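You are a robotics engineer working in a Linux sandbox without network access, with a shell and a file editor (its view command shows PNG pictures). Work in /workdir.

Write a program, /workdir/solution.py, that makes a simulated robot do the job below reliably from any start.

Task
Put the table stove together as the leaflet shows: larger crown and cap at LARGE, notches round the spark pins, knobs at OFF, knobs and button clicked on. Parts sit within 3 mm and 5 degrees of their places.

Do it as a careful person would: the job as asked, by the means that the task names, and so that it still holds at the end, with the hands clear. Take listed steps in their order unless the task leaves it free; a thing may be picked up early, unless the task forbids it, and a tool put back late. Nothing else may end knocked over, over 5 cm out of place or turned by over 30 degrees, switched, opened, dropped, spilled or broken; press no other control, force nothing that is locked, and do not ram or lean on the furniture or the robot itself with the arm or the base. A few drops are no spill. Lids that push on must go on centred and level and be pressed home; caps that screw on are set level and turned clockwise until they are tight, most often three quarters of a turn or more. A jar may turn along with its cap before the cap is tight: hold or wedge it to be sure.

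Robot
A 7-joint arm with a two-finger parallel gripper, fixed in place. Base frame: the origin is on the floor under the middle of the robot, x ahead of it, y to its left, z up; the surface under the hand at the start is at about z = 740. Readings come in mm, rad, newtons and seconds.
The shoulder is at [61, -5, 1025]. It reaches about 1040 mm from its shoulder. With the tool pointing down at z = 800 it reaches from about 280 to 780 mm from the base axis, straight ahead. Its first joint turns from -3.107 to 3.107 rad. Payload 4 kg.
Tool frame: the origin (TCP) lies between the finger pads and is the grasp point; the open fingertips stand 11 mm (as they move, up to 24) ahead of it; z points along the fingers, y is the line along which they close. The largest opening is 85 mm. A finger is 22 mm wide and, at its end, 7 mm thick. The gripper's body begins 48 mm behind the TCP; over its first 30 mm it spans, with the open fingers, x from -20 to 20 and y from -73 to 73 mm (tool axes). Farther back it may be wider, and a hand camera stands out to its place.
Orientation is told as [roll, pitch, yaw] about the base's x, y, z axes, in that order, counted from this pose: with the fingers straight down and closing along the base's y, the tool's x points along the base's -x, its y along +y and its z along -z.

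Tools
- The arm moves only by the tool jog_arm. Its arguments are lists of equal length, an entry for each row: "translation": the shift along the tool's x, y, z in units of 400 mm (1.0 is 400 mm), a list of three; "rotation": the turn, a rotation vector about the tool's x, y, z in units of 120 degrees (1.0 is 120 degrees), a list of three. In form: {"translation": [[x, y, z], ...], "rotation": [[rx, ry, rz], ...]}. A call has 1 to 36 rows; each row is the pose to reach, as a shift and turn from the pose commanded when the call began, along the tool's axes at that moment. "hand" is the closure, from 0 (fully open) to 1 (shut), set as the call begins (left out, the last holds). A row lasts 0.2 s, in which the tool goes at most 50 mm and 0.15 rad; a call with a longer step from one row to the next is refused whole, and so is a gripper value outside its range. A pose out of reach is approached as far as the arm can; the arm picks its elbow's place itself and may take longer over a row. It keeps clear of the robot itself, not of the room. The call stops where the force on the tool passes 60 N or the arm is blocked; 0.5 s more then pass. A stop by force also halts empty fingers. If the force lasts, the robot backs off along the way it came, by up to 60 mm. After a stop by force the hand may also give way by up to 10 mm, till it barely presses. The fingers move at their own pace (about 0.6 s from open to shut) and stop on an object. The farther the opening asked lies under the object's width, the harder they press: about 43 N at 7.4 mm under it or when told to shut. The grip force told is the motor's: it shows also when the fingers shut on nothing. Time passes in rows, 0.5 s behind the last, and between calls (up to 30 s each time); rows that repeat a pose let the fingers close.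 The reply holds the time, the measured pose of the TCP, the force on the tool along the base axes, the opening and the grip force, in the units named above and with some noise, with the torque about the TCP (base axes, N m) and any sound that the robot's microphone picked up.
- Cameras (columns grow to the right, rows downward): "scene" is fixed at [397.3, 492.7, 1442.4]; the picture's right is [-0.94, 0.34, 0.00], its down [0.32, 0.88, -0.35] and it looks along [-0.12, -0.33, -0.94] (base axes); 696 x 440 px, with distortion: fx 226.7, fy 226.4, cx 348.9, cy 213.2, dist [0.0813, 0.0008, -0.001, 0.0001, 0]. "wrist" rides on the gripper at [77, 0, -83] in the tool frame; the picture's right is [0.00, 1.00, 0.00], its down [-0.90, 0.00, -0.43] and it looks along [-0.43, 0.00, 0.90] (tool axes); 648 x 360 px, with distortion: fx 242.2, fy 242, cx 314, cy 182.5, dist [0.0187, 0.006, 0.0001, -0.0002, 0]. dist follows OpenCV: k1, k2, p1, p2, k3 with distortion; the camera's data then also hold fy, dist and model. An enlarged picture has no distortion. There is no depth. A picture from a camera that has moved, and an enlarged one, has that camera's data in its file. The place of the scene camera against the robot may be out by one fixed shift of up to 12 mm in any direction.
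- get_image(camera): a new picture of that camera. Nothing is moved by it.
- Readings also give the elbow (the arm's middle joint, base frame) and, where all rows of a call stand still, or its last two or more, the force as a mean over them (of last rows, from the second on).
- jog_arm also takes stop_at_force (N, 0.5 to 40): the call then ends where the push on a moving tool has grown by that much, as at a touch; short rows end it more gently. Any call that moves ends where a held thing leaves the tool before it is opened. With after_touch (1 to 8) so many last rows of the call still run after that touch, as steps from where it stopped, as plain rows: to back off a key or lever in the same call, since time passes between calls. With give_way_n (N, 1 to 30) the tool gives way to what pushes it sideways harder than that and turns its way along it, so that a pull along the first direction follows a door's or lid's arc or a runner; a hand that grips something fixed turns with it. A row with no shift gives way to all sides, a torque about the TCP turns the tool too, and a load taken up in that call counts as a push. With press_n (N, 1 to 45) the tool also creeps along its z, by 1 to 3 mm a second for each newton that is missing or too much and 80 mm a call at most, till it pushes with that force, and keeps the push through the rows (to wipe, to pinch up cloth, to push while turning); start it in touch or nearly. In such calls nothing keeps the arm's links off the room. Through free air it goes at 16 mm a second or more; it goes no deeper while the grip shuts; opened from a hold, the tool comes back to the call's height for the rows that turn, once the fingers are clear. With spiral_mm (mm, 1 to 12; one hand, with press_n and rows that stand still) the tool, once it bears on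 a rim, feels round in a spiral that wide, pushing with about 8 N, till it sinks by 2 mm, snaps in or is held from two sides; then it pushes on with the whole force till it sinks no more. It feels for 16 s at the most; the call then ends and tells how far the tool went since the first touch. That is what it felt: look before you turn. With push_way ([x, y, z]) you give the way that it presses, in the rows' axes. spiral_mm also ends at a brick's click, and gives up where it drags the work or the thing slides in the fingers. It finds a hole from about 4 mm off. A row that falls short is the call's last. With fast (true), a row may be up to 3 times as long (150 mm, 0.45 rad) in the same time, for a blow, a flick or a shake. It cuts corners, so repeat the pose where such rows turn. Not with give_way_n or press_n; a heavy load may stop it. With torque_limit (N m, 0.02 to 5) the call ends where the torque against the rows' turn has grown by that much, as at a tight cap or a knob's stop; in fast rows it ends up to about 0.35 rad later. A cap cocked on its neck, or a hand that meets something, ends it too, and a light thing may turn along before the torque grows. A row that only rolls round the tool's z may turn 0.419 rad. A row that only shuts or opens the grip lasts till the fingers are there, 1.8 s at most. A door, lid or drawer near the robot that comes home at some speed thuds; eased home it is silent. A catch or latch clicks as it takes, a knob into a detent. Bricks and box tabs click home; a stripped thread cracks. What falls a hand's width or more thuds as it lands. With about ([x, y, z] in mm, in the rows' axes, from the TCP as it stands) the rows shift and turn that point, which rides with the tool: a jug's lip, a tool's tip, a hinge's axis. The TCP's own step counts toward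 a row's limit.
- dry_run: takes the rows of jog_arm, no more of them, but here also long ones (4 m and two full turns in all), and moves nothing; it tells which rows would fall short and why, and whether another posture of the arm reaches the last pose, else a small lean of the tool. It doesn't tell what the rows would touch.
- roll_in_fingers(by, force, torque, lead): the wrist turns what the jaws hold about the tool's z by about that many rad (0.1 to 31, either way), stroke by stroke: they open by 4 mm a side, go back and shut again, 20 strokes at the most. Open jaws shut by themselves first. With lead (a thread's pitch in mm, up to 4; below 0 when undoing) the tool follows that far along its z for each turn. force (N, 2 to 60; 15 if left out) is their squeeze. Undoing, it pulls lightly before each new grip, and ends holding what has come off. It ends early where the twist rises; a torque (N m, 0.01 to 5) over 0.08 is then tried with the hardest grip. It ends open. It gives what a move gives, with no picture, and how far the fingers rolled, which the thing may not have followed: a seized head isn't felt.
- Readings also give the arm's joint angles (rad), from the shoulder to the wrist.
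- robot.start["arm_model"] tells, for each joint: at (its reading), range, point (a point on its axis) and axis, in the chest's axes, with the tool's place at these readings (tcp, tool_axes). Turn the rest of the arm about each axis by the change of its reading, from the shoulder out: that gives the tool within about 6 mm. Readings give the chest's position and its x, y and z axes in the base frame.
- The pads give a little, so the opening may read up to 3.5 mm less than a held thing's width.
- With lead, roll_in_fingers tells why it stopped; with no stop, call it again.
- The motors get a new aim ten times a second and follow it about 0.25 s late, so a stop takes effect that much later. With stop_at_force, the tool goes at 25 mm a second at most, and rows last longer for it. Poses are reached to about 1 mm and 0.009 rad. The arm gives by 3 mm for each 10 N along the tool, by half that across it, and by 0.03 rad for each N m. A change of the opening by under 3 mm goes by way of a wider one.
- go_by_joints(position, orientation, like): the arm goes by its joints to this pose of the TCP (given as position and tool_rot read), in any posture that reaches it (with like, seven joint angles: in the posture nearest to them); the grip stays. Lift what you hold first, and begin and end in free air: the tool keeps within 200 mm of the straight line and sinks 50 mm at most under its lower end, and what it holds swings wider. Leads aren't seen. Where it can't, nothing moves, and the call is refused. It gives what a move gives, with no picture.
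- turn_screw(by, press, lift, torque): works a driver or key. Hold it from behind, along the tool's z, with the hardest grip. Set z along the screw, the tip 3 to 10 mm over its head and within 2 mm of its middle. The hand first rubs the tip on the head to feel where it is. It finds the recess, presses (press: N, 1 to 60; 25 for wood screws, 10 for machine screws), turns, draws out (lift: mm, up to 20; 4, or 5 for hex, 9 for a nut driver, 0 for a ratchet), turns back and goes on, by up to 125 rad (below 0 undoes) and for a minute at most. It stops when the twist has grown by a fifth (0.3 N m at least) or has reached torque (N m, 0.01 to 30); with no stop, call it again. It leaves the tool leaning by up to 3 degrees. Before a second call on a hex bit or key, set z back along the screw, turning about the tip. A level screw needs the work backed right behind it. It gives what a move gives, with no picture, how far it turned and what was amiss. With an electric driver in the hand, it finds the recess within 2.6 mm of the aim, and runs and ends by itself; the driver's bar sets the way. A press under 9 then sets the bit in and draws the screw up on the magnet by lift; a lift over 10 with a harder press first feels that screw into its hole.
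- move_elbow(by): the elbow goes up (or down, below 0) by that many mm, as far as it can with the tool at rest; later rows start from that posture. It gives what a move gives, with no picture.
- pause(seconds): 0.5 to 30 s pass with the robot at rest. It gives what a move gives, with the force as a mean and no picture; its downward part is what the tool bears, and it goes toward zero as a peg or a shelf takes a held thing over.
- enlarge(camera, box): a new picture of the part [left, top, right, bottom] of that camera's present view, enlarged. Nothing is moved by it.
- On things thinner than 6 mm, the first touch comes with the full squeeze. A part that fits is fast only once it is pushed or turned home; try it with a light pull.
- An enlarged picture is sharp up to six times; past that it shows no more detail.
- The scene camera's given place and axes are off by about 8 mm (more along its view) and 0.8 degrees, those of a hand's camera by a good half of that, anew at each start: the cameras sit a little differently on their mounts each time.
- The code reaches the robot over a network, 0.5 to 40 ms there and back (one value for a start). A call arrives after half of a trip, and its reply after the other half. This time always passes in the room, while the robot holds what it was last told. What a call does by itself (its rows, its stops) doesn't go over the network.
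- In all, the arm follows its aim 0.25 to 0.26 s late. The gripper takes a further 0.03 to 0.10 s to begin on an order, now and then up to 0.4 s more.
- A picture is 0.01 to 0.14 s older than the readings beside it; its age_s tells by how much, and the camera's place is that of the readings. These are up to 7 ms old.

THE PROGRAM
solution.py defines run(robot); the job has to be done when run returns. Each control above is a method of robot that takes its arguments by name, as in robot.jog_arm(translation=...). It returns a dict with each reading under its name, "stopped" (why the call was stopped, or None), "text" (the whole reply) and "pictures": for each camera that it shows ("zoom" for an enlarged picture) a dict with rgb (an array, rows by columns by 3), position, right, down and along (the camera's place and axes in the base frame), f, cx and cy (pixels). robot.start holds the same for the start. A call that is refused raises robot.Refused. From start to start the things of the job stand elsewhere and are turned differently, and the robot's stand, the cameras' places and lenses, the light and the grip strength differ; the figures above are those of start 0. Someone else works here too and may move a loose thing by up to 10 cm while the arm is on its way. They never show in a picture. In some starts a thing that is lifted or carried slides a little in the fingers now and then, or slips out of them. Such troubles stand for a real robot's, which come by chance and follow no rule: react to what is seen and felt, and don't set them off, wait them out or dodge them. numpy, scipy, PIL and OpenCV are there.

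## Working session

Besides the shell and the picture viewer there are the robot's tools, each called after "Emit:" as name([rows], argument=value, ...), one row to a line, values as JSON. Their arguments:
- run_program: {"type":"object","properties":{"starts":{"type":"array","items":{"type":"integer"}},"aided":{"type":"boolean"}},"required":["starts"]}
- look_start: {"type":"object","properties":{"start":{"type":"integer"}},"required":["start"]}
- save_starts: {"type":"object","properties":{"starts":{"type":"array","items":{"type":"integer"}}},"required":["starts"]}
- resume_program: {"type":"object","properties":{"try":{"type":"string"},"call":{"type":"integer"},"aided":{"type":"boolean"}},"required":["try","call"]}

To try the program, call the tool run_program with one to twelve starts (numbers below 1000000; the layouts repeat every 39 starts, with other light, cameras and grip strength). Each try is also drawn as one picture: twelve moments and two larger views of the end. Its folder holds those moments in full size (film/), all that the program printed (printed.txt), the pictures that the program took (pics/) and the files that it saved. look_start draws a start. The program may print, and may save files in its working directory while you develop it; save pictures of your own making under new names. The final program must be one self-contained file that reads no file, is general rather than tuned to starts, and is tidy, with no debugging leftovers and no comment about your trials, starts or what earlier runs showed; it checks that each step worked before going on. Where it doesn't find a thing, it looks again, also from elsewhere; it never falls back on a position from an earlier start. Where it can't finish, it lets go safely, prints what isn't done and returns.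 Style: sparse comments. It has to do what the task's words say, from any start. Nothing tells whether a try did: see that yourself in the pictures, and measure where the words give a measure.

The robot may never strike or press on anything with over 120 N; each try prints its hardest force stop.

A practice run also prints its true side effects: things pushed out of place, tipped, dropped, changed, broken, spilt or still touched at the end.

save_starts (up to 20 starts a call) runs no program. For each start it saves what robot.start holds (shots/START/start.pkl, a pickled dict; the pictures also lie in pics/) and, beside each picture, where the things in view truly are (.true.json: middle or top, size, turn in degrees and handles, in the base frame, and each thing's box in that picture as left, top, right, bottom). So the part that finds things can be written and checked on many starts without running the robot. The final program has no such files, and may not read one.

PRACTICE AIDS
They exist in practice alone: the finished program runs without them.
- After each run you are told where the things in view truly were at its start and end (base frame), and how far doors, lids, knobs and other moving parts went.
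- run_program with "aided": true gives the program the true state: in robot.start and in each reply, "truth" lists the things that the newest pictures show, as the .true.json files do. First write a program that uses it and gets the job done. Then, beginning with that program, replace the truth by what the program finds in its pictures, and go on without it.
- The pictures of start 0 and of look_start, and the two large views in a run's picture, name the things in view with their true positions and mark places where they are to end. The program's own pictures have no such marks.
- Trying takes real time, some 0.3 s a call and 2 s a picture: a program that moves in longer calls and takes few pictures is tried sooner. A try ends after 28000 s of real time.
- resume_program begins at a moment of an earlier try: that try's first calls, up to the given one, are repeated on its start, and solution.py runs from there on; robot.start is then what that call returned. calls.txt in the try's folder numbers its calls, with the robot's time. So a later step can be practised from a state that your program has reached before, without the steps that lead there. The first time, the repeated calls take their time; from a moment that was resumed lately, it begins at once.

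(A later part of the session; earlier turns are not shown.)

```bash
cd /workdir; ls; wc -l src/*.py; cat build.sh; cat src/g_fit.py
```

```text
ba1.py
base.py
build.sh
data.py
dev.py
dr.py
kin.py
lg.sh
mont.py
old
pics
rp.py
runs
shots
sl.py
solution.py
src
start0
t1.py
t10.py
t11.py
t12.py
t13.py
t14.py
t15.py
t16.py
t17.py
t18.py
t19.py
t2.py
t20.py
t21.py
t22.py
t23.py
t24.py
t25.py
t26.py
t27.py
t28.py
t29.py
t3.py
t30.py
t31.py
t32.py
t33.py
t4.py
t5.py
t6.py
t7.py
t8.py
t9.py
tab2.py
v
vis0.py
  297 src/a_arm.py
  295 src/b_view.py
   74 src/c_stove.py
  281 src/d_parts.py
  174 src/e_world.py
  182 src/f_job.py
  290 src/g_fit.py
   53 src/x_collect.py
   62 src/x_dev.py
   36 src/x_drop.py
   20 src/x_exp.py
   16 src/x_log.py
 1780 total
#!/bin/bash
cd /workdir; cat src/[a-h]_*.py ${@} > solution.py; python3 -c "import ast;ast.parse(open('solution.py').read())"; wc -l solution.py


# ---------------------------------------------------------------- handling

HOVER = 34.0
ATTEMPTS = 8


class Load:
    """A part in the fingers: its pose in the tool frame, and that pose as the camera saw it."""

    def __init__(self, kind, move, in_tool):
        self.kind, self.move, self.width = kind, move, move.hold.width
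        self.in_tool, self.seen, self.swell = in_tool, in_tool, None

    @property
    def tool(self):
        return np.linalg.inv(self.in_tool)

    def corners(self):
        return carry(self.in_tool, self.kind.shape.corners)

    def fit(self, view, guess, slack, search):
        fit = Fit(self.kind.shape, view.tool @ guess, [view], slack, search, self.swell, self.move.hold.axes)
        fit.in_tool = np.linalg.inv(view.tool) @ fit.pose
        return fit

    def refit(self, view):
        """The part's pose after it may have slid down, turned or swung between the pads."""
        sway, swing, spin = self.kind.sway, self.kind.swing, 0.05 * bool(self.kind.period)
        fits = [self.fit(view, self.seen, [3, 0.3, 3, sway, angle, spin], 4) for angle in (0, swing)]
        fits.append(self.fit(view, self.seen, [1, 0.3, 1, 0.01, 0, spin / 2], 1.5))
        if max(fit.score for fit in fits) < 0.5:
            fits += [self.fit(view, np.linalg.inv(view.tool) @ raised(view.tool @ self.seen, -drop),
                              [4, 0.3, 4, sway, 2 * swing, spin], 7) for drop in (0, 5, 10)]
        return plainest(fits)


class Fitter:
    """Takes the parts one by one and seats them."""

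    def __init__(self, robot):
        self.arm = Arm(robot)
        self.scout = Scout(self.arm)
        self.eye = self.scout.eye
        self.load = None

    @property
    def world(self):
        return self.scout.world

    def rise(self, height):
        self.arm.line(within_reach(raised(self.arm.aim, height)), pace=15)

    def push(self, force, rows=8, **options):
        arm = self.arm
        arm.follow([arm.aim] * rows, press_n=force, push_way=(-arm.aim[2, :3]).tolist(), **options)

    def holding(self):
        return self.load is not None and self.arm.opening > self.load.width - 3

    def check_grip(self):
        if not self.holding():
            raise Trouble(f'the {self.load.kind.name} slipped out of the fingers')

    def clicked(self):
        return [sound for sound in self.arm.sounds if sound in ('snap', 'pop')][-1:] == ['snap']

    def view_load(self, load):
        return self.eye.picture(carry(self.arm.pose, load.corners()), 6)

    def measure(self, part):
        """Measures the part from one more place. Where it seems to rest level, it is taken to."""
        kind, view = part.kind, self.eye.picture(part.corners())
        spin = 0.05 * bool(kind.period)
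        free = Fit(kind.shape, part.pose, [*part.views, view], [2, 2, 4, 0.05, 0.05, spin], 2.5)
        fits = [Fit(kind.shape, free.pose, [view], [1, 1, 0, 0, 0, spin], 1.5)]
        for rest in {self.world.floor(part.place) + perch for perch in (0, kind.perch)}:
            if abs(free.pose[2, 3] - rest) < 3 and lean(free.pose) < 2.5 / kind.radius:
                level = shift(*free.pose[:2, 3], rest) @ turn(z=heading(free.pose))
                fits.insert(0, Fit(kind.shape, level, [view], [2, 2, 0.2, 0, 0, spin], 2))
        fit = plainest(fits, 0.15)
        if fit.score < kind.plain:
            raise Trouble(f'the {kind.name} has moved')
        part.pose = fit.pose

    def pick(self, part, move):
        arm, kind = self.arm, part.kind
        grasp = np.linalg.inv(part.pose) @ move.source
        arm.grip(move.opening)
        self.scout.travel(raised(move.source, 50))
        self.measure(part)
        tool = part.pose @ grasp
        arm.line(raised(tool, 45), rest=1)
        arm.line(tool, pace=5, stop_at_force=4)
        if arm.pose[2, 3] > tool[2, 3] + 2.5:
            raise Trouble(f'something is in the way at the {kind.name}')
        arm.grip(0)
        load = Load(kind, move, np.linalg.inv(arm.pose) @ part.pose)
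        view = self.view_load(load)
        fit = load.fit(view, load.in_tool, [0.5, 2, 0.3, kind.sway, 0.005, 0.05 * bool(kind.period)], 3)
        if abs(arm.opening - load.width) > 2.5 or fit.score < kind.plain - 0.1:
            arm.grip(move.opening)
            raise Trouble(f'the {kind.name} is not between the fingers')
        load.in_tool, load.seen, load.swell = fit.in_tool, fit.in_tool, fit.swell
        load.seen = load.refit(view).in_tool
        self.load = load
        self.world.forget(part)

    def check_load(self):
        """Measures the load anew. It has slid if it is neither as it looked nor as it was taken."""
        def size(change):
            return length(change * [1, 1, 1, 40, 40, 40])

        self.check_grip()
        load = self.load
        fit = load.refit(self.view_load(load))
        change = min((difference(before, fit.in_tool) for before in (load.seen, load.in_tool)), key=size)
        if fit.score > 0.35 and size(change) > 1:
            load.in_tool, load.seen = load.in_tool @ step(change), fit.in_tool

    def bring(self, goal):
        """Carries the load over the goal and lowers it till it touches."""
        arm, load = self.arm, self.load
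        self.rise(30)
        self.check_grip()
        self.scout.travel(raised(goal @ load.tool, HOVER), load.corners())
        self.check_load()
        tool = goal @ load.tool
        arm.line(raised(tool, HOVER - 4), rest=1)
        arm.line(raised(tool, min(0, load.move.hold.short - 2.5)), pace=3, stop_at_force=6)
        self.check_grip()

    def work_home(self, goal):
        """Presses and rubs the load into its seat; returns whether it got there."""
        arm, load = self.arm, self.load

        def proud():
            return (arm.pose @ load.in_tool)[2, 3] - goal[2, 3]

        if proud() > 1.5:
            self.check_load()
        if 1.5 < proud() < 4:
            self.push(8)
        if 2.2 < proud() < 12:
            self.push(12, rows=4, spiral_mm=3)
        if load.kind.clicks and proud() < 4:
            self.push(22)
            if not self.clicked():
                self.push(32)
        if arm.force[2] > 6:
            self.push(3)
        return proud() < 3 and (self.clicked() or not load.kind.clicks)

    def let_go(self):
        self.arm.grip(self.load.move.opening)
        self.load = None
        self.rise(45)

    def is_seated(self, seat):
        """Whether a picture shows a part sitting true in the seat."""
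        kind, view = seat.kind, self.eye.picture(seat.corners())
        spin = 0.1 * bool(kind.period)
        level, free = (Fit(kind.shape, seat.pose, [view], [1.5, 1.5, 2 * k, 0.03 * k, 0.03 * k, spin], 3) for k in (0, 1))
        return (level.score > max(kind.plain, free.score - 0.18) and lean(free.pose) < 0.06
                and length(level.change[:2]) < 2.6 and abs(level.change[5]) < 0.06)

    def set_aside(self):
        """Puts the load down where there is room, or else where it came from."""
        world, load = self.world, self.load
        spot = world.free_spot(Part(load.kind, self.arm.pose @ load.in_tool))
        tool = None if spot is None else world.best_tool(raised(spot, 2), ALL_ROUND, load, load.move.opening)[1]
        self.bring((load.move.source if tool is None else tool) @ load.in_tool)
        world.loose.append(Part(load.kind, self.arm.pose @ load.in_tool))
        self.let_go()

    def make_way(self, part, most):
        """Moves the part to a free spot if that costs less than most; returns whether it did."""
        spot = self.world.free_spot(part)
        move = None if spot is None else self.world.plan(part, spot, ALL_ROUND)
        if move is None or move.cost >= most:
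            return False
        self.pick(part, move)
        self.set_aside()
        return True

    def free(self, part):
        """Moves one of the neighbours that may keep the fingers from the part."""
        others = [other for other in self.world.loose if other is not part
                  and part.apart(other.pose) < part.kind.radius + other.kind.radius + 25]
        for other in sorted(others, key=lambda other: part.apart(other.pose) - other.kind.radius):
            other = self.scout.sight(other)
            if other is None or self.make_way(other, math.inf):
                return
        raise Trouble(f'the {part.kind.name} cannot be gripped where it lies')

    def fill(self, seat):
        """Seats a part, or does what has to be done before it can be."""
        world, kind = self.world, seat.kind
        part = self.scout.locate(seat)
        home = world.seat_of(part)
        if home and not kind.clicks:
            world.forget(part)
            world.filled.append(home)
            return
        move = world.plan(part, seat.pose, kind.turns())
        cost = move.cost if move else math.inf
        if cost > 45 and self.make_way(part, cost - 25):
            return
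        if move is None:
            self.free(part)
            return
        self.pick(part, move)
        goal = move.target @ np.linalg.inv(move.hold.tool)
        for _ in range(3):
            self.arm.sounds.clear()
            self.bring(goal)
            if self.work_home(goal):
                break
        else:
            raise Trouble(f'the {kind.name} does not go home')
        self.let_go()
        if not self.is_seated(seat) or kind.clicks and not self.clicked():
            raise Trouble(f'the {kind.name} does not sit right')
        world.filled.append(seat)

    def recover(self, kind):
        """Frees the hand after a trouble, or else looks at what has changed under it."""
        if self.holding():
            self.set_aside()
            return
        lost, self.load = self.load, None
        self.scout.search(lost.kind if lost else kind, self.arm.pose[:3, 3])

    def complete(self, seat):
        troubled = False
        for _ in range(ATTEMPTS):
            try:
                if troubled:
                    self.recover(seat.kind)
                troubled = False
                self.fill(seat)
            except Trouble as trouble:
                print(f'Trying again: {trouble}.')
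                troubled = True
            if seat in self.world.filled:
                return
        raise Stuck(f'the {seat.kind.name} could not be seated')

    def assemble(self):
        for seat in self.world.seats:
            if seat not in self.world.filled:
                self.complete(seat)

    def inspect(self):
        """Looks once more at the parts that lie on top, and notes the seats that are not right."""
        for seat in self.world.seats:
            if not seat.kind.covered:
                self.scout.look_at(seat.place, 200 + seat.kind.radius)
                if not self.is_seated(seat):
                    self.world.filled.remove(seat)

    def work(self):
        self.scout.get_bearings()
        self.assemble()
        self.inspect()
        self.assemble()
        self.scout.look_at(self.world.stove[:3, 3], 350)

    def withdraw(self):
        """Puts down what is held and lifts the hand clear."""
        if self.holding():
            try:
                self.set_aside()
            except (Trouble, self.arm.robot.Refused):
                self.arm.line(raised(self.arm.aim, -200), pace=5, stop_at_force=5)
                self.let_go()
        self.rise(100)


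def run(robot):
    fitter = Fitter(robot)
    try:
        fitter.work()
        print('The stove is put together.')
    except (Stuck, Trouble, robot.Refused) as reason:
        fitter.withdraw()
        world = fitter.world
        left = [seat.kind.name for seat in world.seats if seat not in world.filled] if world else ['all parts']
        print(f'Stopped: {reason}. Not in place: {", ".join(left) or "nothing"}.')
```

```bash
cd /workdir; cat src/d_parts.py
```

```text
# ---------------------------------------------------------------- the parts

def lathe(*profile, count=72):
    return np.concatenate([circle(radius, z, count) for radius, z in profile])


def quarters(points):
    return [carry(turn(z=k * math.pi / 2), points) for k in range(4)]


def polar(radii, degrees, z):
    return np.array([[r * math.cos(a), r * math.sin(a), z] for r in radii for a in np.radians(degrees)])


def joined(lines):
    return tuple(np.concatenate([line[k] for line in lines]) for k in (0, 1)) + (lines[0][2],)


def turned_line(line, angle):
    return carry(turn(z=angle), line[0]), carry(turn(z=angle), line[1]), line[2]


class Part:
    """A part at a pose: one that was seen there, or the seat where one belongs."""

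    def __init__(self, kind, pose, score=0.0, views=()):
        self.kind, self.pose, self.score, self.views = kind, pose, score, list(views)

    @property
    def place(self):
        return self.pose[:3, 3]

    @property
    def middle(self):
        return carry(self.pose, [0, 0, self.kind.height / 2])

    def apart(self, pose):
        return length((self.pose - pose)[:2, 3])

    def corners(self):
        return carry(self.pose, self.kind.shape.corners)


class Hold:
    """A way to grip a part: the tool in the part's frame, with the fingertips' middle at a point.

    Where the fingers cannot follow the part into its seat, they let go of it that short of it.
    """

    def __init__(self, width, point, facing=0.0, tilt=0.0, roll=0.0, cost=0.0, short=0.0):
        self.width, self.cost, self.short = width, cost + 12 * abs(tilt), short
        self.axes = shift(*point) @ turn(z=facing)
        self.tool = self.axes @ DOWN @ turn(y=tilt) @ turn(x=roll) @ shift(z=-fingertip(width))


def holds_across(width, low, facings, tilts, lowest=1.5, cost=0.0):
    """Holds through a part's axis, with the tips that low and their corners no lower than lowest."""
    return [Hold(width, (0, 0, max(low, lowest + 11 * abs(math.sin(tilt)))), facing, tilt, cost=cost)
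            for facing in facings for tilt in tilts]


ALL_ROUND = np.radians(np.arange(0, 360, 10))
TILTS = (0.0, 0.15, -0.15, 0.3, -0.3, 0.45, -0.45, 0.6, -0.6, 0.75)


class Kind:
    """A kind of part. Its outlines find it from afar, its shape measures it from near."""
    period = 0.0            # the turn after which it looks the same; 0 if round
    contrast = 1.6          # how much lighter than its dark points its light points are at least
    plain = 0.45            # the least score of a fit in its seat
    grain = 1.5
    clicks = False
    covered = False         # whether another part goes on top of it
    perch = 0.0             # how high over the tray it is kept
    sway = 0.01             # how far it may roll between the fingers
    swing = 0.08            # how far it may swing between them, where its looks can tell

    def turns(self):
        return np.arange(0, 6.28, self.period) if self.period else ALL_ROUND

    def blocks(self, pose):
        return [Block(pose, self.radius, self.height)]

    def tone(self, view, pose):
        return view.brightness(carry(pose, self.light)) / view.brightness(carry(pose, self.dark))

    def turned_as_seen(self, view, pose):
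        return pose

    def guesses(self, view, middle, half, count):
        """Poses near the middle, at its height, where the view shows something like an outline."""
        level = self.outlines[0][0][0, 2]
        plan = Plan(view, middle + [0, 0, level], half, self.grain, self.shape.colour)
        field = plan.gradient()

        def match(points, across, sign):
            directions = across[:, 0] + 1j * across[:, 1]
            if sign:
                return plan.match(field, points, directions * sign)
            return plan.match(field ** 2 / (np.abs(field) + 1e-6), points, directions ** 2)

        angles = np.arange(0, self.period, 0.06) if 0 < self.period < math.pi else [0.0]
        return [raised(pose, -level) for outline in self.outlines
                for pose in plan.poses([match(*turned_line(outline, angle)) for angle in angles], angles, 0.25, count)]

    def hints(self, view, middle, half):
        """The places at the middle's height in a wide view that are worth a closer look."""
        fits = [self.recognise([view], guess) for guess in self.guesses(view, middle + [0, 0, self.perch], half, 5)]
        return [Part(self, fit.pose, fit.score) for fit in fits if fit.score > 0.55 and fit.sight > 0.7]

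    def stray_hints(self, view, middle, half):
        """The same for a part that may lean, or lie on the stove or on other parts."""
        fits = [Fit(self.rough, guess, [view], [4, 4, 6, 0.15, 0.15, 0.06])
                for level in (0, 15, 30, 52, 64, 76) for guess in self.guesses(view, middle + [0, 0, level], half, 3)]
        return [Part(self, fit.pose, fit.score) for fit in fits if fit.score > 0.35 and fit.sight > 0.6]

    def refine(self, views, guess):
        """The fit of the shape close to the guess, with its score 0 if it looks wrong."""
        fit = Fit(self.shape, self.turned_as_seen(views[0], guess), views, [1, 1, 2, 0.05, 0.05, 0.05], 1.5)
        if fit.sight < 0.5 or not self.tone(views[0], fit.pose) >= self.contrast:
            fit.score = 0.0
        return fit

    def recognise(self, views, guess):
        fit = Fit(self.rough, guess, views, [4, 4, 1.5, 0.03, 0.03, 0.06])
        return self.refine(views, fit.pose) if fit.score > 0.3 else fit

    def recognise_stray(self, views, guess):
        """Tries the guess as it is, and leaning every way, and higher and lower in the line of sight."""
        ray = views[0].eye - guess[:3, 3]
        starts = [shift(*guess[:3, 3] + ray * higher / ray[2]) @ turn(z=heading(guess)) @ turn(*axis)
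                  for axis in [(0, 0, 0), *circle(0.3, 0, 6)] for higher in (0, -14, 14)]
        for slack, search in (([5, 5, 8, 0.2, 0.2, 0.1], 6), ([3, 3, 4, 0.1, 0.1, 0.05], 3)):
            starts = [Fit(self.rough, start, views, slack, search).pose for start in starts]
        return plainest([self.refine(views, start) for start in [guess, *starts]], 0.03)


class Pan(Kind):
    name, radius, height, sway, plain, covered = 'drip pan', 57.0, 14.0, 0.1, 0.35, True
    shape = rough = Shape([lathe((54.6, 0.4), (56.8, 13.5))], colour=BLACK, bore=(28.7, 3.0))
    outlines = [ring_line(56.9, 13, 1, 96)]
    dark, light = lathe((37, 2), (46, 2), count=12), lathe((8, 0), (18, 0), count=8)
    holds = [Hold(5, (0, 52.9 * side, 6 + 6 * abs(tilt)), 0, tilt, -0.19 * side)
             for side in (1, -1) for tilt in TILTS[:7]]

    def blocks(self, pose):
        return [Block(pose, 57, 13.7, wall=6), Block(pose, 54, 3)]


class Crown(Kind):
    period, height, contrast, covered = 2 * math.pi, 20.0, 1.15, True
    SLOTS = np.arange(30, 331, 15)

    def __init__(self, size, radius):
        self.name, self.radius = f'{size} crown', radius
        sides = [straight_line((radius - 3.3, 0.75 * s, 20), (radius - 0.5, 0.75 * s, 20), (0, s, 0), 3) for s in (1, -1)]
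        slots = sides + [straight_line((radius - 4, -0.3, 20), (radius - 4, 0.3, 20), (-1, 0, 0), 1)]
        recess = ring_line(17, 20, 1, 24)
        self.outlines = [joined([ring_line(radius, 20, sign, 64), (recess[0], -recess[1])]) for sign in (-1, 0)]
        self.rough = Shape(lines=[ring_line(radius, 20, 0, 64), ring_line(16, 20, 0, 32)])
        self.shape = Shape(lines=[joined([turned_line(line, a) for a in np.radians(self.SLOTS) for line in slots]),
                                  ring_line(radius, 20, 0, 72, gap=0.3), ring_line(16.5, 20, 0, 36)])
        self.dark, self.light = polar([radius - 2], self.SLOTS, 20), polar([radius - 2], self.SLOTS + 7.5, 20)
        facings = [facing for facing in ALL_ROUND if abs(math.cos(facing)) > 0.6]
        self.holds = (holds_across(2 * radius - 1.5, 9.5, facings, TILTS, 3)
                      + holds_across(2 * radius - 1.5, 13.5, facings, TILTS[:3], 12, cost=6))

    def hints(self, view, middle, half):
        fits = [Fit(self.rough, guess, [view], [4, 4, 1.5, 0.03, 0.03, 0], 4) for guess in self.guesses(view, middle, half, 3)]
        return [Part(self, fit.pose, 0.8 * fit.score) for fit in fits if fit.score > 0.6 and fit.sight > 0.7]

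    def turned_as_seen(self, view, pose):
        pixels = view.project(carry(pose, polar(self.radius - np.arange(1.2, 3.3), np.arange(360), 20)))
        ring = np.log(view.pick(view.grey, pixels).reshape(-1, 360).mean(0) + 10)
        slot = np.minimum(np.roll(ring, 6), np.roll(ring, -6)) - ring
        slot = np.clip(slot, 0, np.percentile(slot, 85))
        votes = sum(np.roll(slot, -angle) for angle in self.SLOTS)
        return pose @ turn(z=math.radians(np.argmax(votes + np.roll(votes, 1) + np.roll(votes, -1))))


class Cap(Kind):
    height, plain = 11.2, 0.25
    SPIGOT = Shape(lines=[ring_line(14, 0, 0)])

    def __init__(self, size, radius):
        self.name, self.radius = f'{size} cap', radius
        self.shape = self.rough = Shape([lathe((radius, 4.5), (radius, 10.2), (radius - 1, 11.2))], colour=BLACK)
        self.outlines = [ring_line(radius, 9, sign, 64) for sign in (1, 0)]
        self.dark, self.light = lathe((8, 11), (20, 11), count=12), circle(radius + 9, 8, 24)
        self.holds = holds_across(2 * radius - 0.6, 4.5, [0], TILTS[:7], 2.5)

    def turned_as_seen(self, view, pose):
        """Upside down, its outline is the same, but the spigot shows."""
        flipped = pose @ shift(z=15.7) @ turn(x=math.pi)
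        spigot = Fit(self.SPIGOT, flipped, [view], [0.5, 0.5, 0, 0, 0, 0], 2)
        return flipped if pose[2, 2] > 0 and spigot.score > 0.4 else pose

    def tone(self, view, pose):
        """Over a black drip pan, it is compared with the plate around that."""
        plate = view.brightness(carry(pose, circle(70, -15, 24)))
        return np.fmax(super().tone(view, pose), plate / view.brightness(carry(pose, self.dark)))


class Support(Kind):
    name, radius, height, period, grain, sway = 'pan support', 120.0, 46.1, math.pi / 2, 2.5, 0.03
    shape = rough = Shape(quarters(box((77.3, 84.7), (-84, 84), (14.6, 23.1)))
                          + quarters(box((37.5, 84.5), (-2.7, 2.7), (38.8, 46.1)))
                          + quarters(box((77.3, 84.5), (-2.7, 2.7), (23.1, 38.8)))
                          + quarters(lathe((4.7, 0), (4.7, 15), count=12) + [81, 81, 0]), colour=BLACK)
    outlines = [joined([turned_line(straight_line((81 + 5 * s, -75, 19), (81 + 5 * s, 75, 19), (s, 0, 0), 30), a)
                        for s in (1, -1) for a in np.arange(4) * math.pi / 2])]
    dark = np.concatenate(quarters(box((81,), (-60, -30, 30, 60), (19,))))
    light = np.concatenate(quarters(box((64, 98), (-45, 45), (19,))))
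    holds = [Hold(48, (0, 61 * side, 31.5), 0, tilt, cost=20 * abs(tilt), short=5 + 9 * abs(tilt))
             for side in (1, -1) for tilt in TILTS[:9]]

    def blocks(self, pose):
        return [Block(pose, 85.5, 23.1, 4, 8.5)] + [Block(pose @ turn(z=angle) @ shift(61), (23.5, 3), 46.1)
                                                    for angle in self.turns()]


class Bezel(Kind):
    name, radius, height, contrast, perch, covered = 'knob bezel', 20.3, 4.8, 0.0, 7.0, True
    outlines = [joined([ring_line(20.25, 4.8, 0, 72), ring_line(7.3, 4.8, 0, 32)])]
    shape = rough = Shape(lines=[ring_line(20.25, 4.8, 0, 96), ring_line(7.55, 4.8, 0, 36)])
    dark = light = circle(14, 4.8, 8)
    holds = ([Hold(40.5, (0, 0, -0.4), 0, tilt, short=1 + 11 * abs(tilt)) for tilt in TILTS[:3]]
             + holds_across(40.5, 0.4, [0], TILTS[:3], 0.4, cost=10))


class Knob(Kind):
    name, radius, height, period, clicks = 'knob', 16.5, 25.0, 2 * math.pi, True
    rough = Shape([lathe((16.5, 0), (16.5, 13.4), (15.5, 14.4))], colour=BLACK)
    FIN = np.r_[box((-15.1, 15.1), (-3, 3), (14, 23.2)), box((-14, 14), (-4.2, 4.2), (14, 23.5)),
                box((-13.7, 13.7), (-3, 3), (25,))]
    shape = Shape(rough.solids + [FIN],
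                  [joined([straight_line((3.6, 1.35 * s, 25.2), (14, 1.35 * s, 25.2), (0, -s, 0), 20) for s in (1, -1)]
                          + [straight_line((x, -1, 25.2), (x, 1, 25.2), (s, 0, 0), 4) for x, s in ((2.95, 1), (14.6, -1))])], BLACK)
    outlines = [ring_line(16.5, 12, 1, 48)]
    dark, light = polar([10], range(60, 301, 30), 14), polar(range(5, 14, 2), [0], 25)
    holds = (holds_across(8.5, 15.5, [0, math.pi], TILTS[:5], 15.3)
             + holds_across(32.2, 5, ALL_ROUND, TILTS, 3, cost=15))

    def guesses(self, view, middle, half, count):
        """Also the poses that put the pointer on a white stroke with black beside and behind it."""
        plan = Plan(view, middle + [0, 0, self.height], half, self.grain)
        tones, angles = np.log(plan.grey + 15), np.arange(24) * math.pi / 12
        strokes = [box(range(5, 14, 2), (y,), (0,)) for y in (0, 4, -4)] + [box(range(-12, 0, 2), (-2, 2), (0,))]
        scores = []
        for angle in angles:
            white, *black = (plan.match(tones, carry(turn(z=angle), points), np.ones(len(points))) for points in strokes)
            scores.append((white - np.max(black, 0)) * plan.clear)
        marks = [raised(pose, -self.height) for pose in plan.poses(scores, angles, 0.35, count)]
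        return super().guesses(view, middle, half, count) + marks

    def turned_as_seen(self, view, pose):
        def tones(degrees):
            points = polar(range(5, 14, 2), np.arange(0, 360, 2) + degrees, 25)
            return view.pick(view.grey, view.project(carry(pose, points))).reshape(-1, 180)
        mark = np.median(tones(0) - np.maximum(tones(25), tones(-25)), 0)
        return pose @ turn(z=math.radians(2 * np.argmax(sum(np.roll(mark, k) for k in range(-3, 4)))))


class Button(Kind):
    name, radius, height, contrast, clicks, swing = 'spark button', 9.0, 13.6, 1.9, True, 0.0
    shape = rough = Shape([lathe((9, 0), (9, 12.3), (7.7, 13.6))], colour=RED)
    outlines = [ring_line(9, 10, 1, 32)]
    holds = holds_across(18, 3, [0], TILTS) + [Hold(18, (x, 0, 3 + 9 * abs(tilt)), 0, tilt, cost=5)
                                               for x in (-5, 5) for tilt in TILTS[:7]]

    def tone(self, view, pose):
        colours = view.pick(view.rgb, view.project(carry(pose, lathe((4, 13.6), (8.2, 12), count=12)))) + 10.0
        return np.percentile(colours[:, 0] / colours[:, 1:].max(1), 70)


PAN, SUPPORT, BEZEL, KNOB, BUTTON = Pan(), Support(), Bezel(), Knob(), Button()
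CROWNS = {'large': Crown('large', 29.0), 'small': Crown('small', 25.0)}
CAPS = {'large': Cap('large', 30.0), 'small': Cap('small', 26.0)}
KINDS = [PAN, *CROWNS.values(), *CAPS.values(), SUPPORT, BEZEL, KNOB, BUTTON]
```

```bash
cd /workdir; cat src/a_arm.py src/e_world.py
```

```text
"""Puts the table stove together: drip pans, crowns, caps, pan supports, bezels, knobs, button.

Lengths are in mm and angles in rad. A pose is a 4 x 4 matrix in the base frame. A part's frame
lies in the middle of its underside; the stove's lies on its top plate, with y toward the back.
"""
import itertools
import math

import cv2
import numpy as np
from scipy.optimize import least_squares
from scipy.spatial.transform import Rotation


class Trouble(Exception):
    """A step did not go as planned, and may be tried again."""


class Stuck(Exception):
    """The job cannot go on."""


# ---------------------------------------------------------------- geometry

def wrap(angle, period=2 * math.pi):
    return (angle + period / 2) % period - period / 2


def length(vector):
    return float(np.linalg.norm(vector))


def shift(x=0.0, y=0.0, z=0.0):
    pose = np.eye(4)
    pose[:3, 3] = x, y, z
    return pose


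def turn(x=0.0, y=0.0, z=0.0):
    pose = np.eye(4)
    pose[:3, :3] = cv2.Rodrigues(np.array([x, y, z], float))[0]
    return pose


def step(six):
    return shift(*six[:3]) @ turn(*six[3:6])


def difference(a, b):
    """Shift and rotation vector that lead from pose a to pose b, in a's axes."""
    d = np.linalg.inv(a) @ b
    return np.r_[d[:3, 3], Rotation.from_matrix(d[:3, :3]).as_rotvec()]


def carry(pose, points):
    return np.asarray(points, float) @ pose[:3, :3].T + pose[:3, 3]


def local(pose, points):
    return (np.asarray(points, float) - pose[:3, 3]) @ pose[:3, :3]


def heading(pose):
    return math.atan2(pose[1, 0], pose[0, 0])


def lean(pose):
    return math.acos(np.clip(pose[2, 2], -1, 1))


def raised(pose, height):
    return shift(z=height) @ pose


def circle(radius, z, count=48):
    angles = np.arange(count) * 2 * math.pi / count
    return np.c_[radius * np.cos(angles), radius * np.sin(angles), np.full(count, float(z))]


def box(xs, ys, zs):
    return np.array(list(itertools.product(xs, ys, zs)), float)


class Block:
    """An upright obstacle with rounded corners, hollow if it has a wall."""

    def __init__(self, pose, half, top, rounding=None, wall=None):
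        self.pose, self.half, self.top, self.wall = pose, np.broadcast_to(half, 2), top, wall
        self.rounding = min(self.half) if rounding is None else rounding

    def gap(self, points):
        """How far the points are from it. Heights are known better, and so count more."""
        points = local(self.pose, points)
        x, y = (np.abs(points[..., k]) - self.half[k] + self.rounding for k in (0, 1))
        side = np.hypot(np.maximum(x, 0), np.maximum(y, 0)) + np.minimum(np.maximum(x, y), 0) - self.rounding
        if self.wall:
            side = np.maximum(side, -side - self.wall)
        return np.maximum(side, 2.5 * (points[..., 2] - self.top))


# ---------------------------------------------------------------- arm

SHOULDER = np.array([60.0, 0.0, 1024.8])
UPPER_ARM, FOREARM, HAND = 420.8, 314.3, 309.6
NEAREST, FARTHEST = 253.0, 724.0
DOWN = turn(x=math.pi)
CAMERA = np.array([77.0, 0.0, -83.0])
FULL_OPENING = 85.0


def fingertip(opening):
    """How far the fingertips stand ahead of the TCP."""
    return math.sqrt(57.15 ** 2 - (opening / 2 - 4.9) ** 2) - 32.04


def hand_points(width, opening):
    """Points on the hand's surface in the tool frame, open around a thing of that width."""
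    y, z = opening / 2, fingertip(width)
    side = np.r_[box(np.linspace(-11, 11, 5), (y, y + 3.5, y + 7), (z,)),
                 box((-11, 11), (y, y + 7), z - np.array([5, 10, 17, 25, 38])),
                 box((-8, -4, 0, 4, 8), (y + 14,), (z - 5,)), box((-8, 8), (y + 10,), (z - 3,)),
                 box((-8, 8), (y + 14,), (z - 20, z - 38)),
                 box((-20, 0, 20), (y, y + 16, y + 32), (z - 42,)), box((-20, 20), (0, 37, 73), (-60,)),
                 box((60, 100), (0, 20), (-65, -115)), box((-65,), (0, 20), (-85, -130)), box((80,), (25,), (-160,))]
    return np.concatenate([side, side * [1, -1, 1]] + [circle(48, z, 8) for z in (-75, -150, -230, -310)])


def wrist_of(tool):
    return tool[:3, 3] - HAND * tool[:3, 2] - SHOULDER


def azimuth(point):
    return math.atan2(point[1] - SHOULDER[1], point[0] - SHOULDER[0])


def posture(tool):
    """Joint angles with the elbow up."""
    wrist = wrist_of(tool)
    span = length(wrist)
    swing = math.atan2(wrist[1], wrist[0])
    bend = math.acos(np.clip((span ** 2 - UPPER_ARM ** 2 - FOREARM ** 2) / (2 * UPPER_ARM * FOREARM), -1, 1))
    lift = math.acos(wrist[2] / span) - math.atan2(FOREARM * math.sin(bend), UPPER_ARM + FOREARM * math.cos(bend))
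    m = turn(y=-lift - bend) @ turn(z=-swing) @ tool @ turn(z=math.pi)
    return np.array([swing, lift, 0.0, bend, -math.atan2(m[1, 2], m[0, 2]),
                     math.acos(np.clip(m[2, 2], -1, 1)), -math.atan2(m[2, 1], -m[2, 0])])


def reach_at(height):
    """How near and how far out the wrist may be at that height over the shoulder.

    The upper arm keeps leaning forward: past the upright, the shoulder would wind itself up.
    """
    elbow = UPPER_ARM * np.array([math.sin(0.13), math.cos(0.13)])
    near = max(math.sqrt(max(NEAREST ** 2 - height ** 2, 0)),
               elbow[0] + math.sqrt(max(FOREARM ** 2 - (elbow[1] - height) ** 2, 0)))
    return near, math.sqrt(max(FARTHEST ** 2 - height ** 2, 0))


def wrist_bend(tool):
    """How far the hand is bent down from the forearm. Near 0 the wrist may flip over."""
    q = posture(tool)
    return q[5] * math.cos(q[4])


def reachable(tool, bend=0.17):
    wrist = wrist_of(tool)
    near, far = reach_at(wrist[2])
    if not near <= length(wrist[:2]) <= far:
        return False
    q = posture(tool)
    return wrist_bend(tool) > bend and abs(q[4]) < 1.3 and q[5] < 1.97 and abs(q[6]) < 2.65


def within_reach(tool):
    """The pose, moved toward or away from the robot as far as the reach and the wrist demand."""
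    wrist = wrist_of(tool)
    near, far = reach_at(wrist[2])
    radius = length(wrist[:2])
    for allowed in np.clip(np.clip(radius, near - 5, far + 5) + np.arange(0, 100, 3), 0, far + 5):
        moved = shift(*wrist[:2] * (allowed / radius - 1)) @ tool
        if wrist_bend(moved) > 0.15:
            break
    return moved


def spin_and_tilt(tool):
    """The tool's turn about the vertical, counted from outward, and its tilt in its own axes."""
    axis = np.cross([0, 0, -1], tool[:3, 2])
    tilt = axis / max(length(axis), 1e-9) * math.acos(np.clip(-tool[2, 2], -1, 1))
    plumb = turn(*-tilt) @ tool
    return wrap(heading(plumb) - azimuth(tool[:3, 3])), tilt @ plumb[:3, :3]


class Arm:
    """Moves the tool to poses in the base frame.

    Rows count from the commanded pose, which no reading tells and which the arm meets only to
    about a millimetre, so it is tracked here with a Kalman filter.
    """
    SCATTER = np.diag([0.6 ** 2] * 3 + [0.002 ** 2] * 3)

    def __init__(self, robot):
        self.robot = robot
        self.sounds = []
        self.read(robot.start)
        self.forget()

    def read(self, reply):
        self.pose = shift(*reply['position'])
        self.pose[:3, :3] = Rotation.from_euler('xyz', reply['tool_rot']).as_matrix() @ np.diag([-1, 1, -1])
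        self.joints, self.elbow = np.array(reply['joint angles']), np.array(reply['elbow'])
        self.opening = reply['opening']
        self.force = np.array(reply.get('mean force', reply['contact_force']))
        self.stopped = reply.get('stopped')
        self.short = 'out of reach' in reply['text']
        self.sounds += str(reply.get('heard', '')).replace(',', ' ').split()

    def twisted(self):
        """Whether the arm has left the posture for which the moves are planned."""
        across = np.cross([0, 0, 1], wrist_of(self.pose))
        return (self.short or self.joints[1] < -0.1 or self.joints[5] < 0
                or abs((self.elbow - SHOULDER) @ across) > 200 * length(across))

    def forget(self):
        self.aim, self.doubt = self.pose.copy(), self.SCATTER.copy()

    def track(self, aim):
        way = aim[:3, 3] - self.aim[:3, 3]
        moved = np.abs(difference(self.aim, aim)).max() > 1e-6
        self.aim = aim
        if not moved or length(self.force) > 8:
            return
        spread = np.eye(6)
        spread[:3, 3:] = np.cross(way, np.eye(3))
        self.doubt = spread @ self.doubt @ spread.T + self.SCATTER * (0.01 + length(way) / 1000)
        gain = self.doubt @ np.linalg.inv(self.doubt + self.SCATTER)
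        error = difference(aim, self.pose).reshape(2, 3) @ aim[:3, :3].T
        change = gain @ error.ravel()
        self.aim = aim @ step((change.reshape(2, 3) @ aim[:3, :3]).ravel())
        self.doubt = self.doubt - gain @ self.doubt

    def follow(self, poses, **options):
        """Runs through the poses; returns whether the last one was reached."""
        while poses:
            rows = np.array([difference(self.aim, pose) for pose in poses[:36]])
            rows /= [400] * 3 + [math.radians(120)] * 3
            count = max(1, np.cumprod(np.abs(rows).max(1) < 0.99).sum())
            self.read(self.robot.jog_arm(translation=rows[:count, :3].tolist(),
                                         rotation=rows[:count, 3:].tolist(), **options))
            if self.stopped or self.short or 'press_n' in options:
                self.forget()
                return False
            self.track(poses[count - 1])
            poses = poses[count:]
        return True

    def line(self, goal, pace=35.0, rest=0, **options):
        way = difference(self.aim, goal)
        count = max(1, math.ceil(length(way[:3]) / pace), math.ceil(length(way[3:]) / 0.12))
        poses = [self.aim @ step(way * k / count) for k in range(1, count + 1)]
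        return self.follow(poses + poses[-1:] * rest, **options)

    def route(self, goals):
        """Poses on a way through the goals that never turns the wrist through its stop."""
        poses, start = [], self.aim
        spin, tilt = spin_and_tilt(start)
        spin = self.joints[6] + wrap(spin - self.joints[6])
        for goal in goals:
            goal_spin, goal_tilt = spin_and_tilt(goal)
            for t in np.linspace(0, 1, 100):
                point = start[:3, 3] * (1 - t) + goal[:3, 3] * t
                facing = azimuth(point) + spin * (1 - t) + goal_spin * t
                poses.append(within_reach(shift(*point) @ turn(z=facing) @ DOWN
                                          @ turn(*tilt * (1 - t) + goal_tilt * t)))
            start, spin, tilt = goal, goal_spin, goal_tilt
        rows = [self.aim]
        for pose, following in zip(poses, poses[1:]):
            way = difference(rows[-1], following)
            if length(way[:3]) > 36 or length(way[3:]) > 0.12:
                rows.append(pose)
        return rows[1:] + poses[-1:]

    def sweep(self, goals):
        """Goes through free air by way of the goals."""
        rows = self.route(goals)
        if not self.follow(rows + rows[-1:]):
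            raise Trouble(f'the arm was stopped on its way: {self.stopped or "out of reach"}')

    def settle(self, goal):
        """Goes to the goal by the joints, into the posture with the elbow up."""
        angles = Rotation.from_matrix(goal[:3, :3] @ np.diag([-1, 1, -1])).as_euler('xyz')
        self.read(self.robot.go_by_joints(position=goal[:3, 3].tolist(), orientation=angles.tolist(),
                                          like=posture(goal).tolist()))
        self.forget()

    def grip(self, opening):
        self.follow([self.aim] * 4, hand=float(np.clip(1 - opening / FULL_OPENING, 0, 1)))


# ---------------------------------------------------------------- the table and what stands on it

TRAY_FLOOR, TRAY_RIM = 3.7, 11.0
TRAY_EDGE = joined([straight_line((150 * s, -150, 9), (150 * s, 150, 9), (s, 0, 0), 12) for s in (1, -1)]
                   + [straight_line((-125, 175 * s, 9), (125, 175 * s, 9), (0, s, 0), 12) for s in (1, -1)])
LEAFLET_EDGE = joined([straight_line((210 * s, -96, 0), (210 * s, y, z), (s, 0, 0), 10)
                       for s in (1, -1) for y, z in ((38, 265), (50, 0))]
                      + [straight_line((-210, -96, 0), (210, -96, 0), (0, -1, 0), 16)])


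def find_sheet(views, frame, edge, around, within):
    """The pose of a pale tray or leaflet, by its edge against the wood. Searches x, y and turn."""
    points, outward, _ = edge
    colours = [cv2.GaussianBlur(np.log(view.rgb + np.float32(12)), (0, 0), 0.8) for view in views]
    best, within = np.array(around, float), np.array(within, float)
    for pace, band in ((7.0, 8.0), (2.0, 3.5), (0.7, 2.0)):
        paces = np.array([pace, pace, pace / 250])
        ticks = [b + np.arange(-w, w + 1e-6, p) for b, w, p in zip(best, within, paces)]
        places = box(ticks[0], ticks[1], [0])
        scores = np.zeros((len(ticks[2]), len(places)))
        for row, angle in zip(scores, ticks[2]):
            sides = carry(turn(z=angle), np.stack([points + band * outward, points - band * outward]))
            for view, colour in zip(views, colours):
                pixels = view.project(carry(frame, sides[:, None] + places[:, None]))
                brown = view.pick(colour[..., 0] - colour[..., 2], pixels)
                row += (np.clip(brown[0] - brown[1], -0.4, 0.4) * view.sees(pixels).all(0)).sum(1)
        k, i = np.unravel_index(scores.argmax(), scores.shape)
        best, within = np.r_[places[i, :2], ticks[2][k]], 1.5 * paces
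    return frame @ shift(*best[:2]) @ turn(z=best[2]) if scores.max() > 4 else None


def seats_on(stove, side):
    """The seats in the leaflet's order; side is that of the large burner."""
    pairs = (('large', side), ('small', -side))

    def at(x, y, z, facing=0.0):
        return stove @ shift(x, y, z) @ turn(z=facing)

    seats = [Part(PAN, at(x * BURNER_X, BURNER_Y, 0)) for _, x in pairs]
    seats += [Part(CROWNS[size], at(x * BURNER_X, BURNER_Y, 8.3, -math.pi / 2)) for size, x in pairs]
    seats += [Part(CAPS[size], at(x * BURNER_X, BURNER_Y, 24)) for size, x in pairs]
    seats += [Part(SUPPORT, at(x * BURNER_X, BURNER_Y, 0)) for _, x in pairs]
    seats += [Part(BEZEL, at(x * BURNER_X, CONTROL_Y, 0)) for _, x in pairs]
    seats += [Part(KNOB, at(x * BURNER_X, CONTROL_Y, 5, math.pi / 2)) for _, x in pairs]
    return seats + [Part(BUTTON, at(0, CONTROL_Y, 3))]


class Move:
    """How a part is taken: the hold, the opening around it, and the tool where it lies and where it goes."""

    def __init__(self, cost, hold, opening, source, target):
        self.cost, self.hold, self.opening, self.source, self.target = cost, hold, opening, source, target


class World:
    """What is known to stand where, and how the hand gets on among it."""

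    def __init__(self, stove, side):
        self.stove, self.table = stove, raised(stove, -STOVE_HEIGHT)
        self.seats = seats_on(stove, side)
        self.trays, self.leaflet = [], self.table @ shift(0, 320)
        self.loose, self.leads, self.filled = [], [], []

    def free_seats(self, kind):
        return [seat for seat in self.seats if seat.kind is kind and seat not in self.filled]

    def known(self, kind):
        return [part for part in self.loose if part.kind is kind]

    def misses(self, kind):
        return len(self.known(kind)) < len(self.free_seats(kind))

    def seat_of(self, part):
        """The free seat in which the part lies true, if any."""
        for seat in self.free_seats(part.kind):
            miss = difference(seat.pose, part.pose)
            turned = part.kind.period and abs(wrap(miss[5], part.kind.period)) > 0.05
            if length(miss[:2]) < 2 and abs(miss[2]) < 2.2 and lean(part.pose) < 0.06 and not turned:
                return seat
        return None

    def on_table(self, place):
        x, y, _ = np.abs(local(self.stove, place) + [0, 10, 0])
        return x > 220 or y > 130

    def floor(self, place):
        """The height of the stove's plate, the tray or the table under the place."""
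        if not self.on_table(place):
            return self.stove[2, 3]
        on_tray = any(np.all(np.abs(local(tray, place)[:2]) < (150, 175)) for tray in self.trays)
        return self.table[2, 3] + TRAY_FLOOR * on_tray

    def astray(self, part):
        """Whether the part leans, or lies on the stove or on another thing."""
        height = part.place[2] - self.floor(part.place) - part.kind.perch
        return not self.on_table(part.place) or height > 5 or lean(part.pose) > 0.12

    def update(self, seen):
        """Takes in the parts of one view. A new one stands for an unseen one of its kind nearby."""
        for part in seen:
            if part not in self.loose:
                same = [old for old in self.known(part.kind) if old not in seen]
                stale = min(same, key=lambda old: old.apart(part.pose), default=None)
                if stale and stale.apart(part.pose) < 130:
                    self.loose.remove(stale)
                self.loose.append(part)

    def forget(self, part):
        self.loose = [other for other in self.loose if other is not part]
        self.leads = [lead for lead in self.leads if lead.kind is not part.kind or lead.apart(part.pose) > 10]

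    def blocks(self, without=None):
        stove = self.stove
        blocks = [Block(self.table, 2000, 0, 0), Block(stove @ shift(0, -10), (221, 131), 0, 2),
                  Block(stove @ shift(145, 120), (8, 22), -10), Block(shift(*SHOULDER), 70, 100)]
        blocks += [Block(stove @ shift(x, CONTROL_Y), 4, 16.5) for x in (-BURNER_X, 0, BURNER_X)]
        for x in (-BURNER_X, BURNER_X):
            burner = stove @ shift(x, BURNER_Y)
            blocks += [Block(burner, 28, 4), Block(burner, 19, 16), Block(burner @ shift(0, -24), 2.5, 26)]
        for tray in self.trays:
            blocks += [Block(tray, (151, 176), TRAY_RIM, 16, 7), Block(tray, (150, 175), TRAY_FLOOR, 16)]
        blocks += [Block(self.leaflet @ shift(0, y / 2), (216, 102 - y / 2), min(2 * y + 34, 270), 0)
                   for y in range(0, 134, 17)]
        return blocks + [block for part in self.loose + self.filled if part is not without
                         for block in part.kind.blocks(part.pose)]

    def gaps(self, tools, points, without=None):
        """For each pose, the gaps between its points and each obstacle nearby."""
        tools = np.asarray(tools)
        points = points @ tools[:, :3, :3].transpose(0, 2, 1) + tools[:, None, :3, 3]
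        middle = tools[:, :3, 3].mean(0)
        reach = np.linalg.norm(points[..., :2] - middle[:2], axis=2).max() + 30
        return np.array([block.gap(points).min(1) for block in self.blocks(without)
                         if block.gap(middle * [1, 1, 0]) < reach]).T

    def best_tool(self, pose, turns, hold, opening, without=None):
        """The cost and the pose of the tool that best holds a part there, turned by one of the turns."""
        tools = [pose @ turn(z=angle) @ hold.tool for angle in turns]
        tools = [tool for tool in tools if tool[2, 2] < -0.5 and reachable(tool) and reachable(raised(tool, 50))]
        if not tools:
            return math.inf, None
        gaps = self.gaps(tools, hand_points(hold.width, opening), without)
        costs = np.where(gaps < 0.5, math.inf, np.maximum(0, 10 - gaps) ** 2 / 4).sum(1)
        costs += [abs(posture(tool)[6]) + 12 * (1 + tool[2, 2]) + 40 * max(0, 0.35 - wrist_bend(tool)) for tool in tools]
        return costs.min(), tools[costs.argmin()]

    def plan(self, part, goal, turns):
        """The best move of the part to the goal, turned there by one of the turns, or None."""
        best = Move(math.inf, None, None, None, None)
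        for hold in sorted(part.kind.holds, key=lambda hold: hold.cost):
            for spare, extra in ((12, 0), (7, 6)):
                if hold.cost + extra < best.cost:
                    opening = hold.width + spare
                    here, source = self.best_tool(part.pose, part.kind.turns(), hold, opening, part)
                    if hold.cost + extra + here < best.cost:
                        release = goal if self.on_table(goal[:3, 3]) else raised(goal, hold.short)
                        there, target = self.best_tool(release, turns, hold, opening, part)
                        if hold.cost + extra + here + there < best.cost:
                            best = Move(hold.cost + extra + here + there, hold, opening, source, target)
        return best if best.hold else None

    def free_spot(self, part):
        """A level place on a tray, well within reach, with the most room around it."""
        spots = [tray @ shift(x, y, TRAY_FLOOR) for tray in self.trays
                 for x in range(-120, 121, 15) for y in range(-150, 151, 15)]
        spots = [spot for spot in spots if 330 < length((spot[:3, 3] - SHOULDER)[:2]) < 640]
        if not spots:
            return None
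        places = np.array([spot[:3, 3] for spot in spots])
        room = np.min([block.gap(places + [0, 0, -1]) for block in self.blocks(part)
                       if block.pose[2, 3] + block.top > places[0, 2] + 1], 0)
        return spots[room.argmax()] if room.max() > 0.75 * part.kind.radius + 10 else None
```

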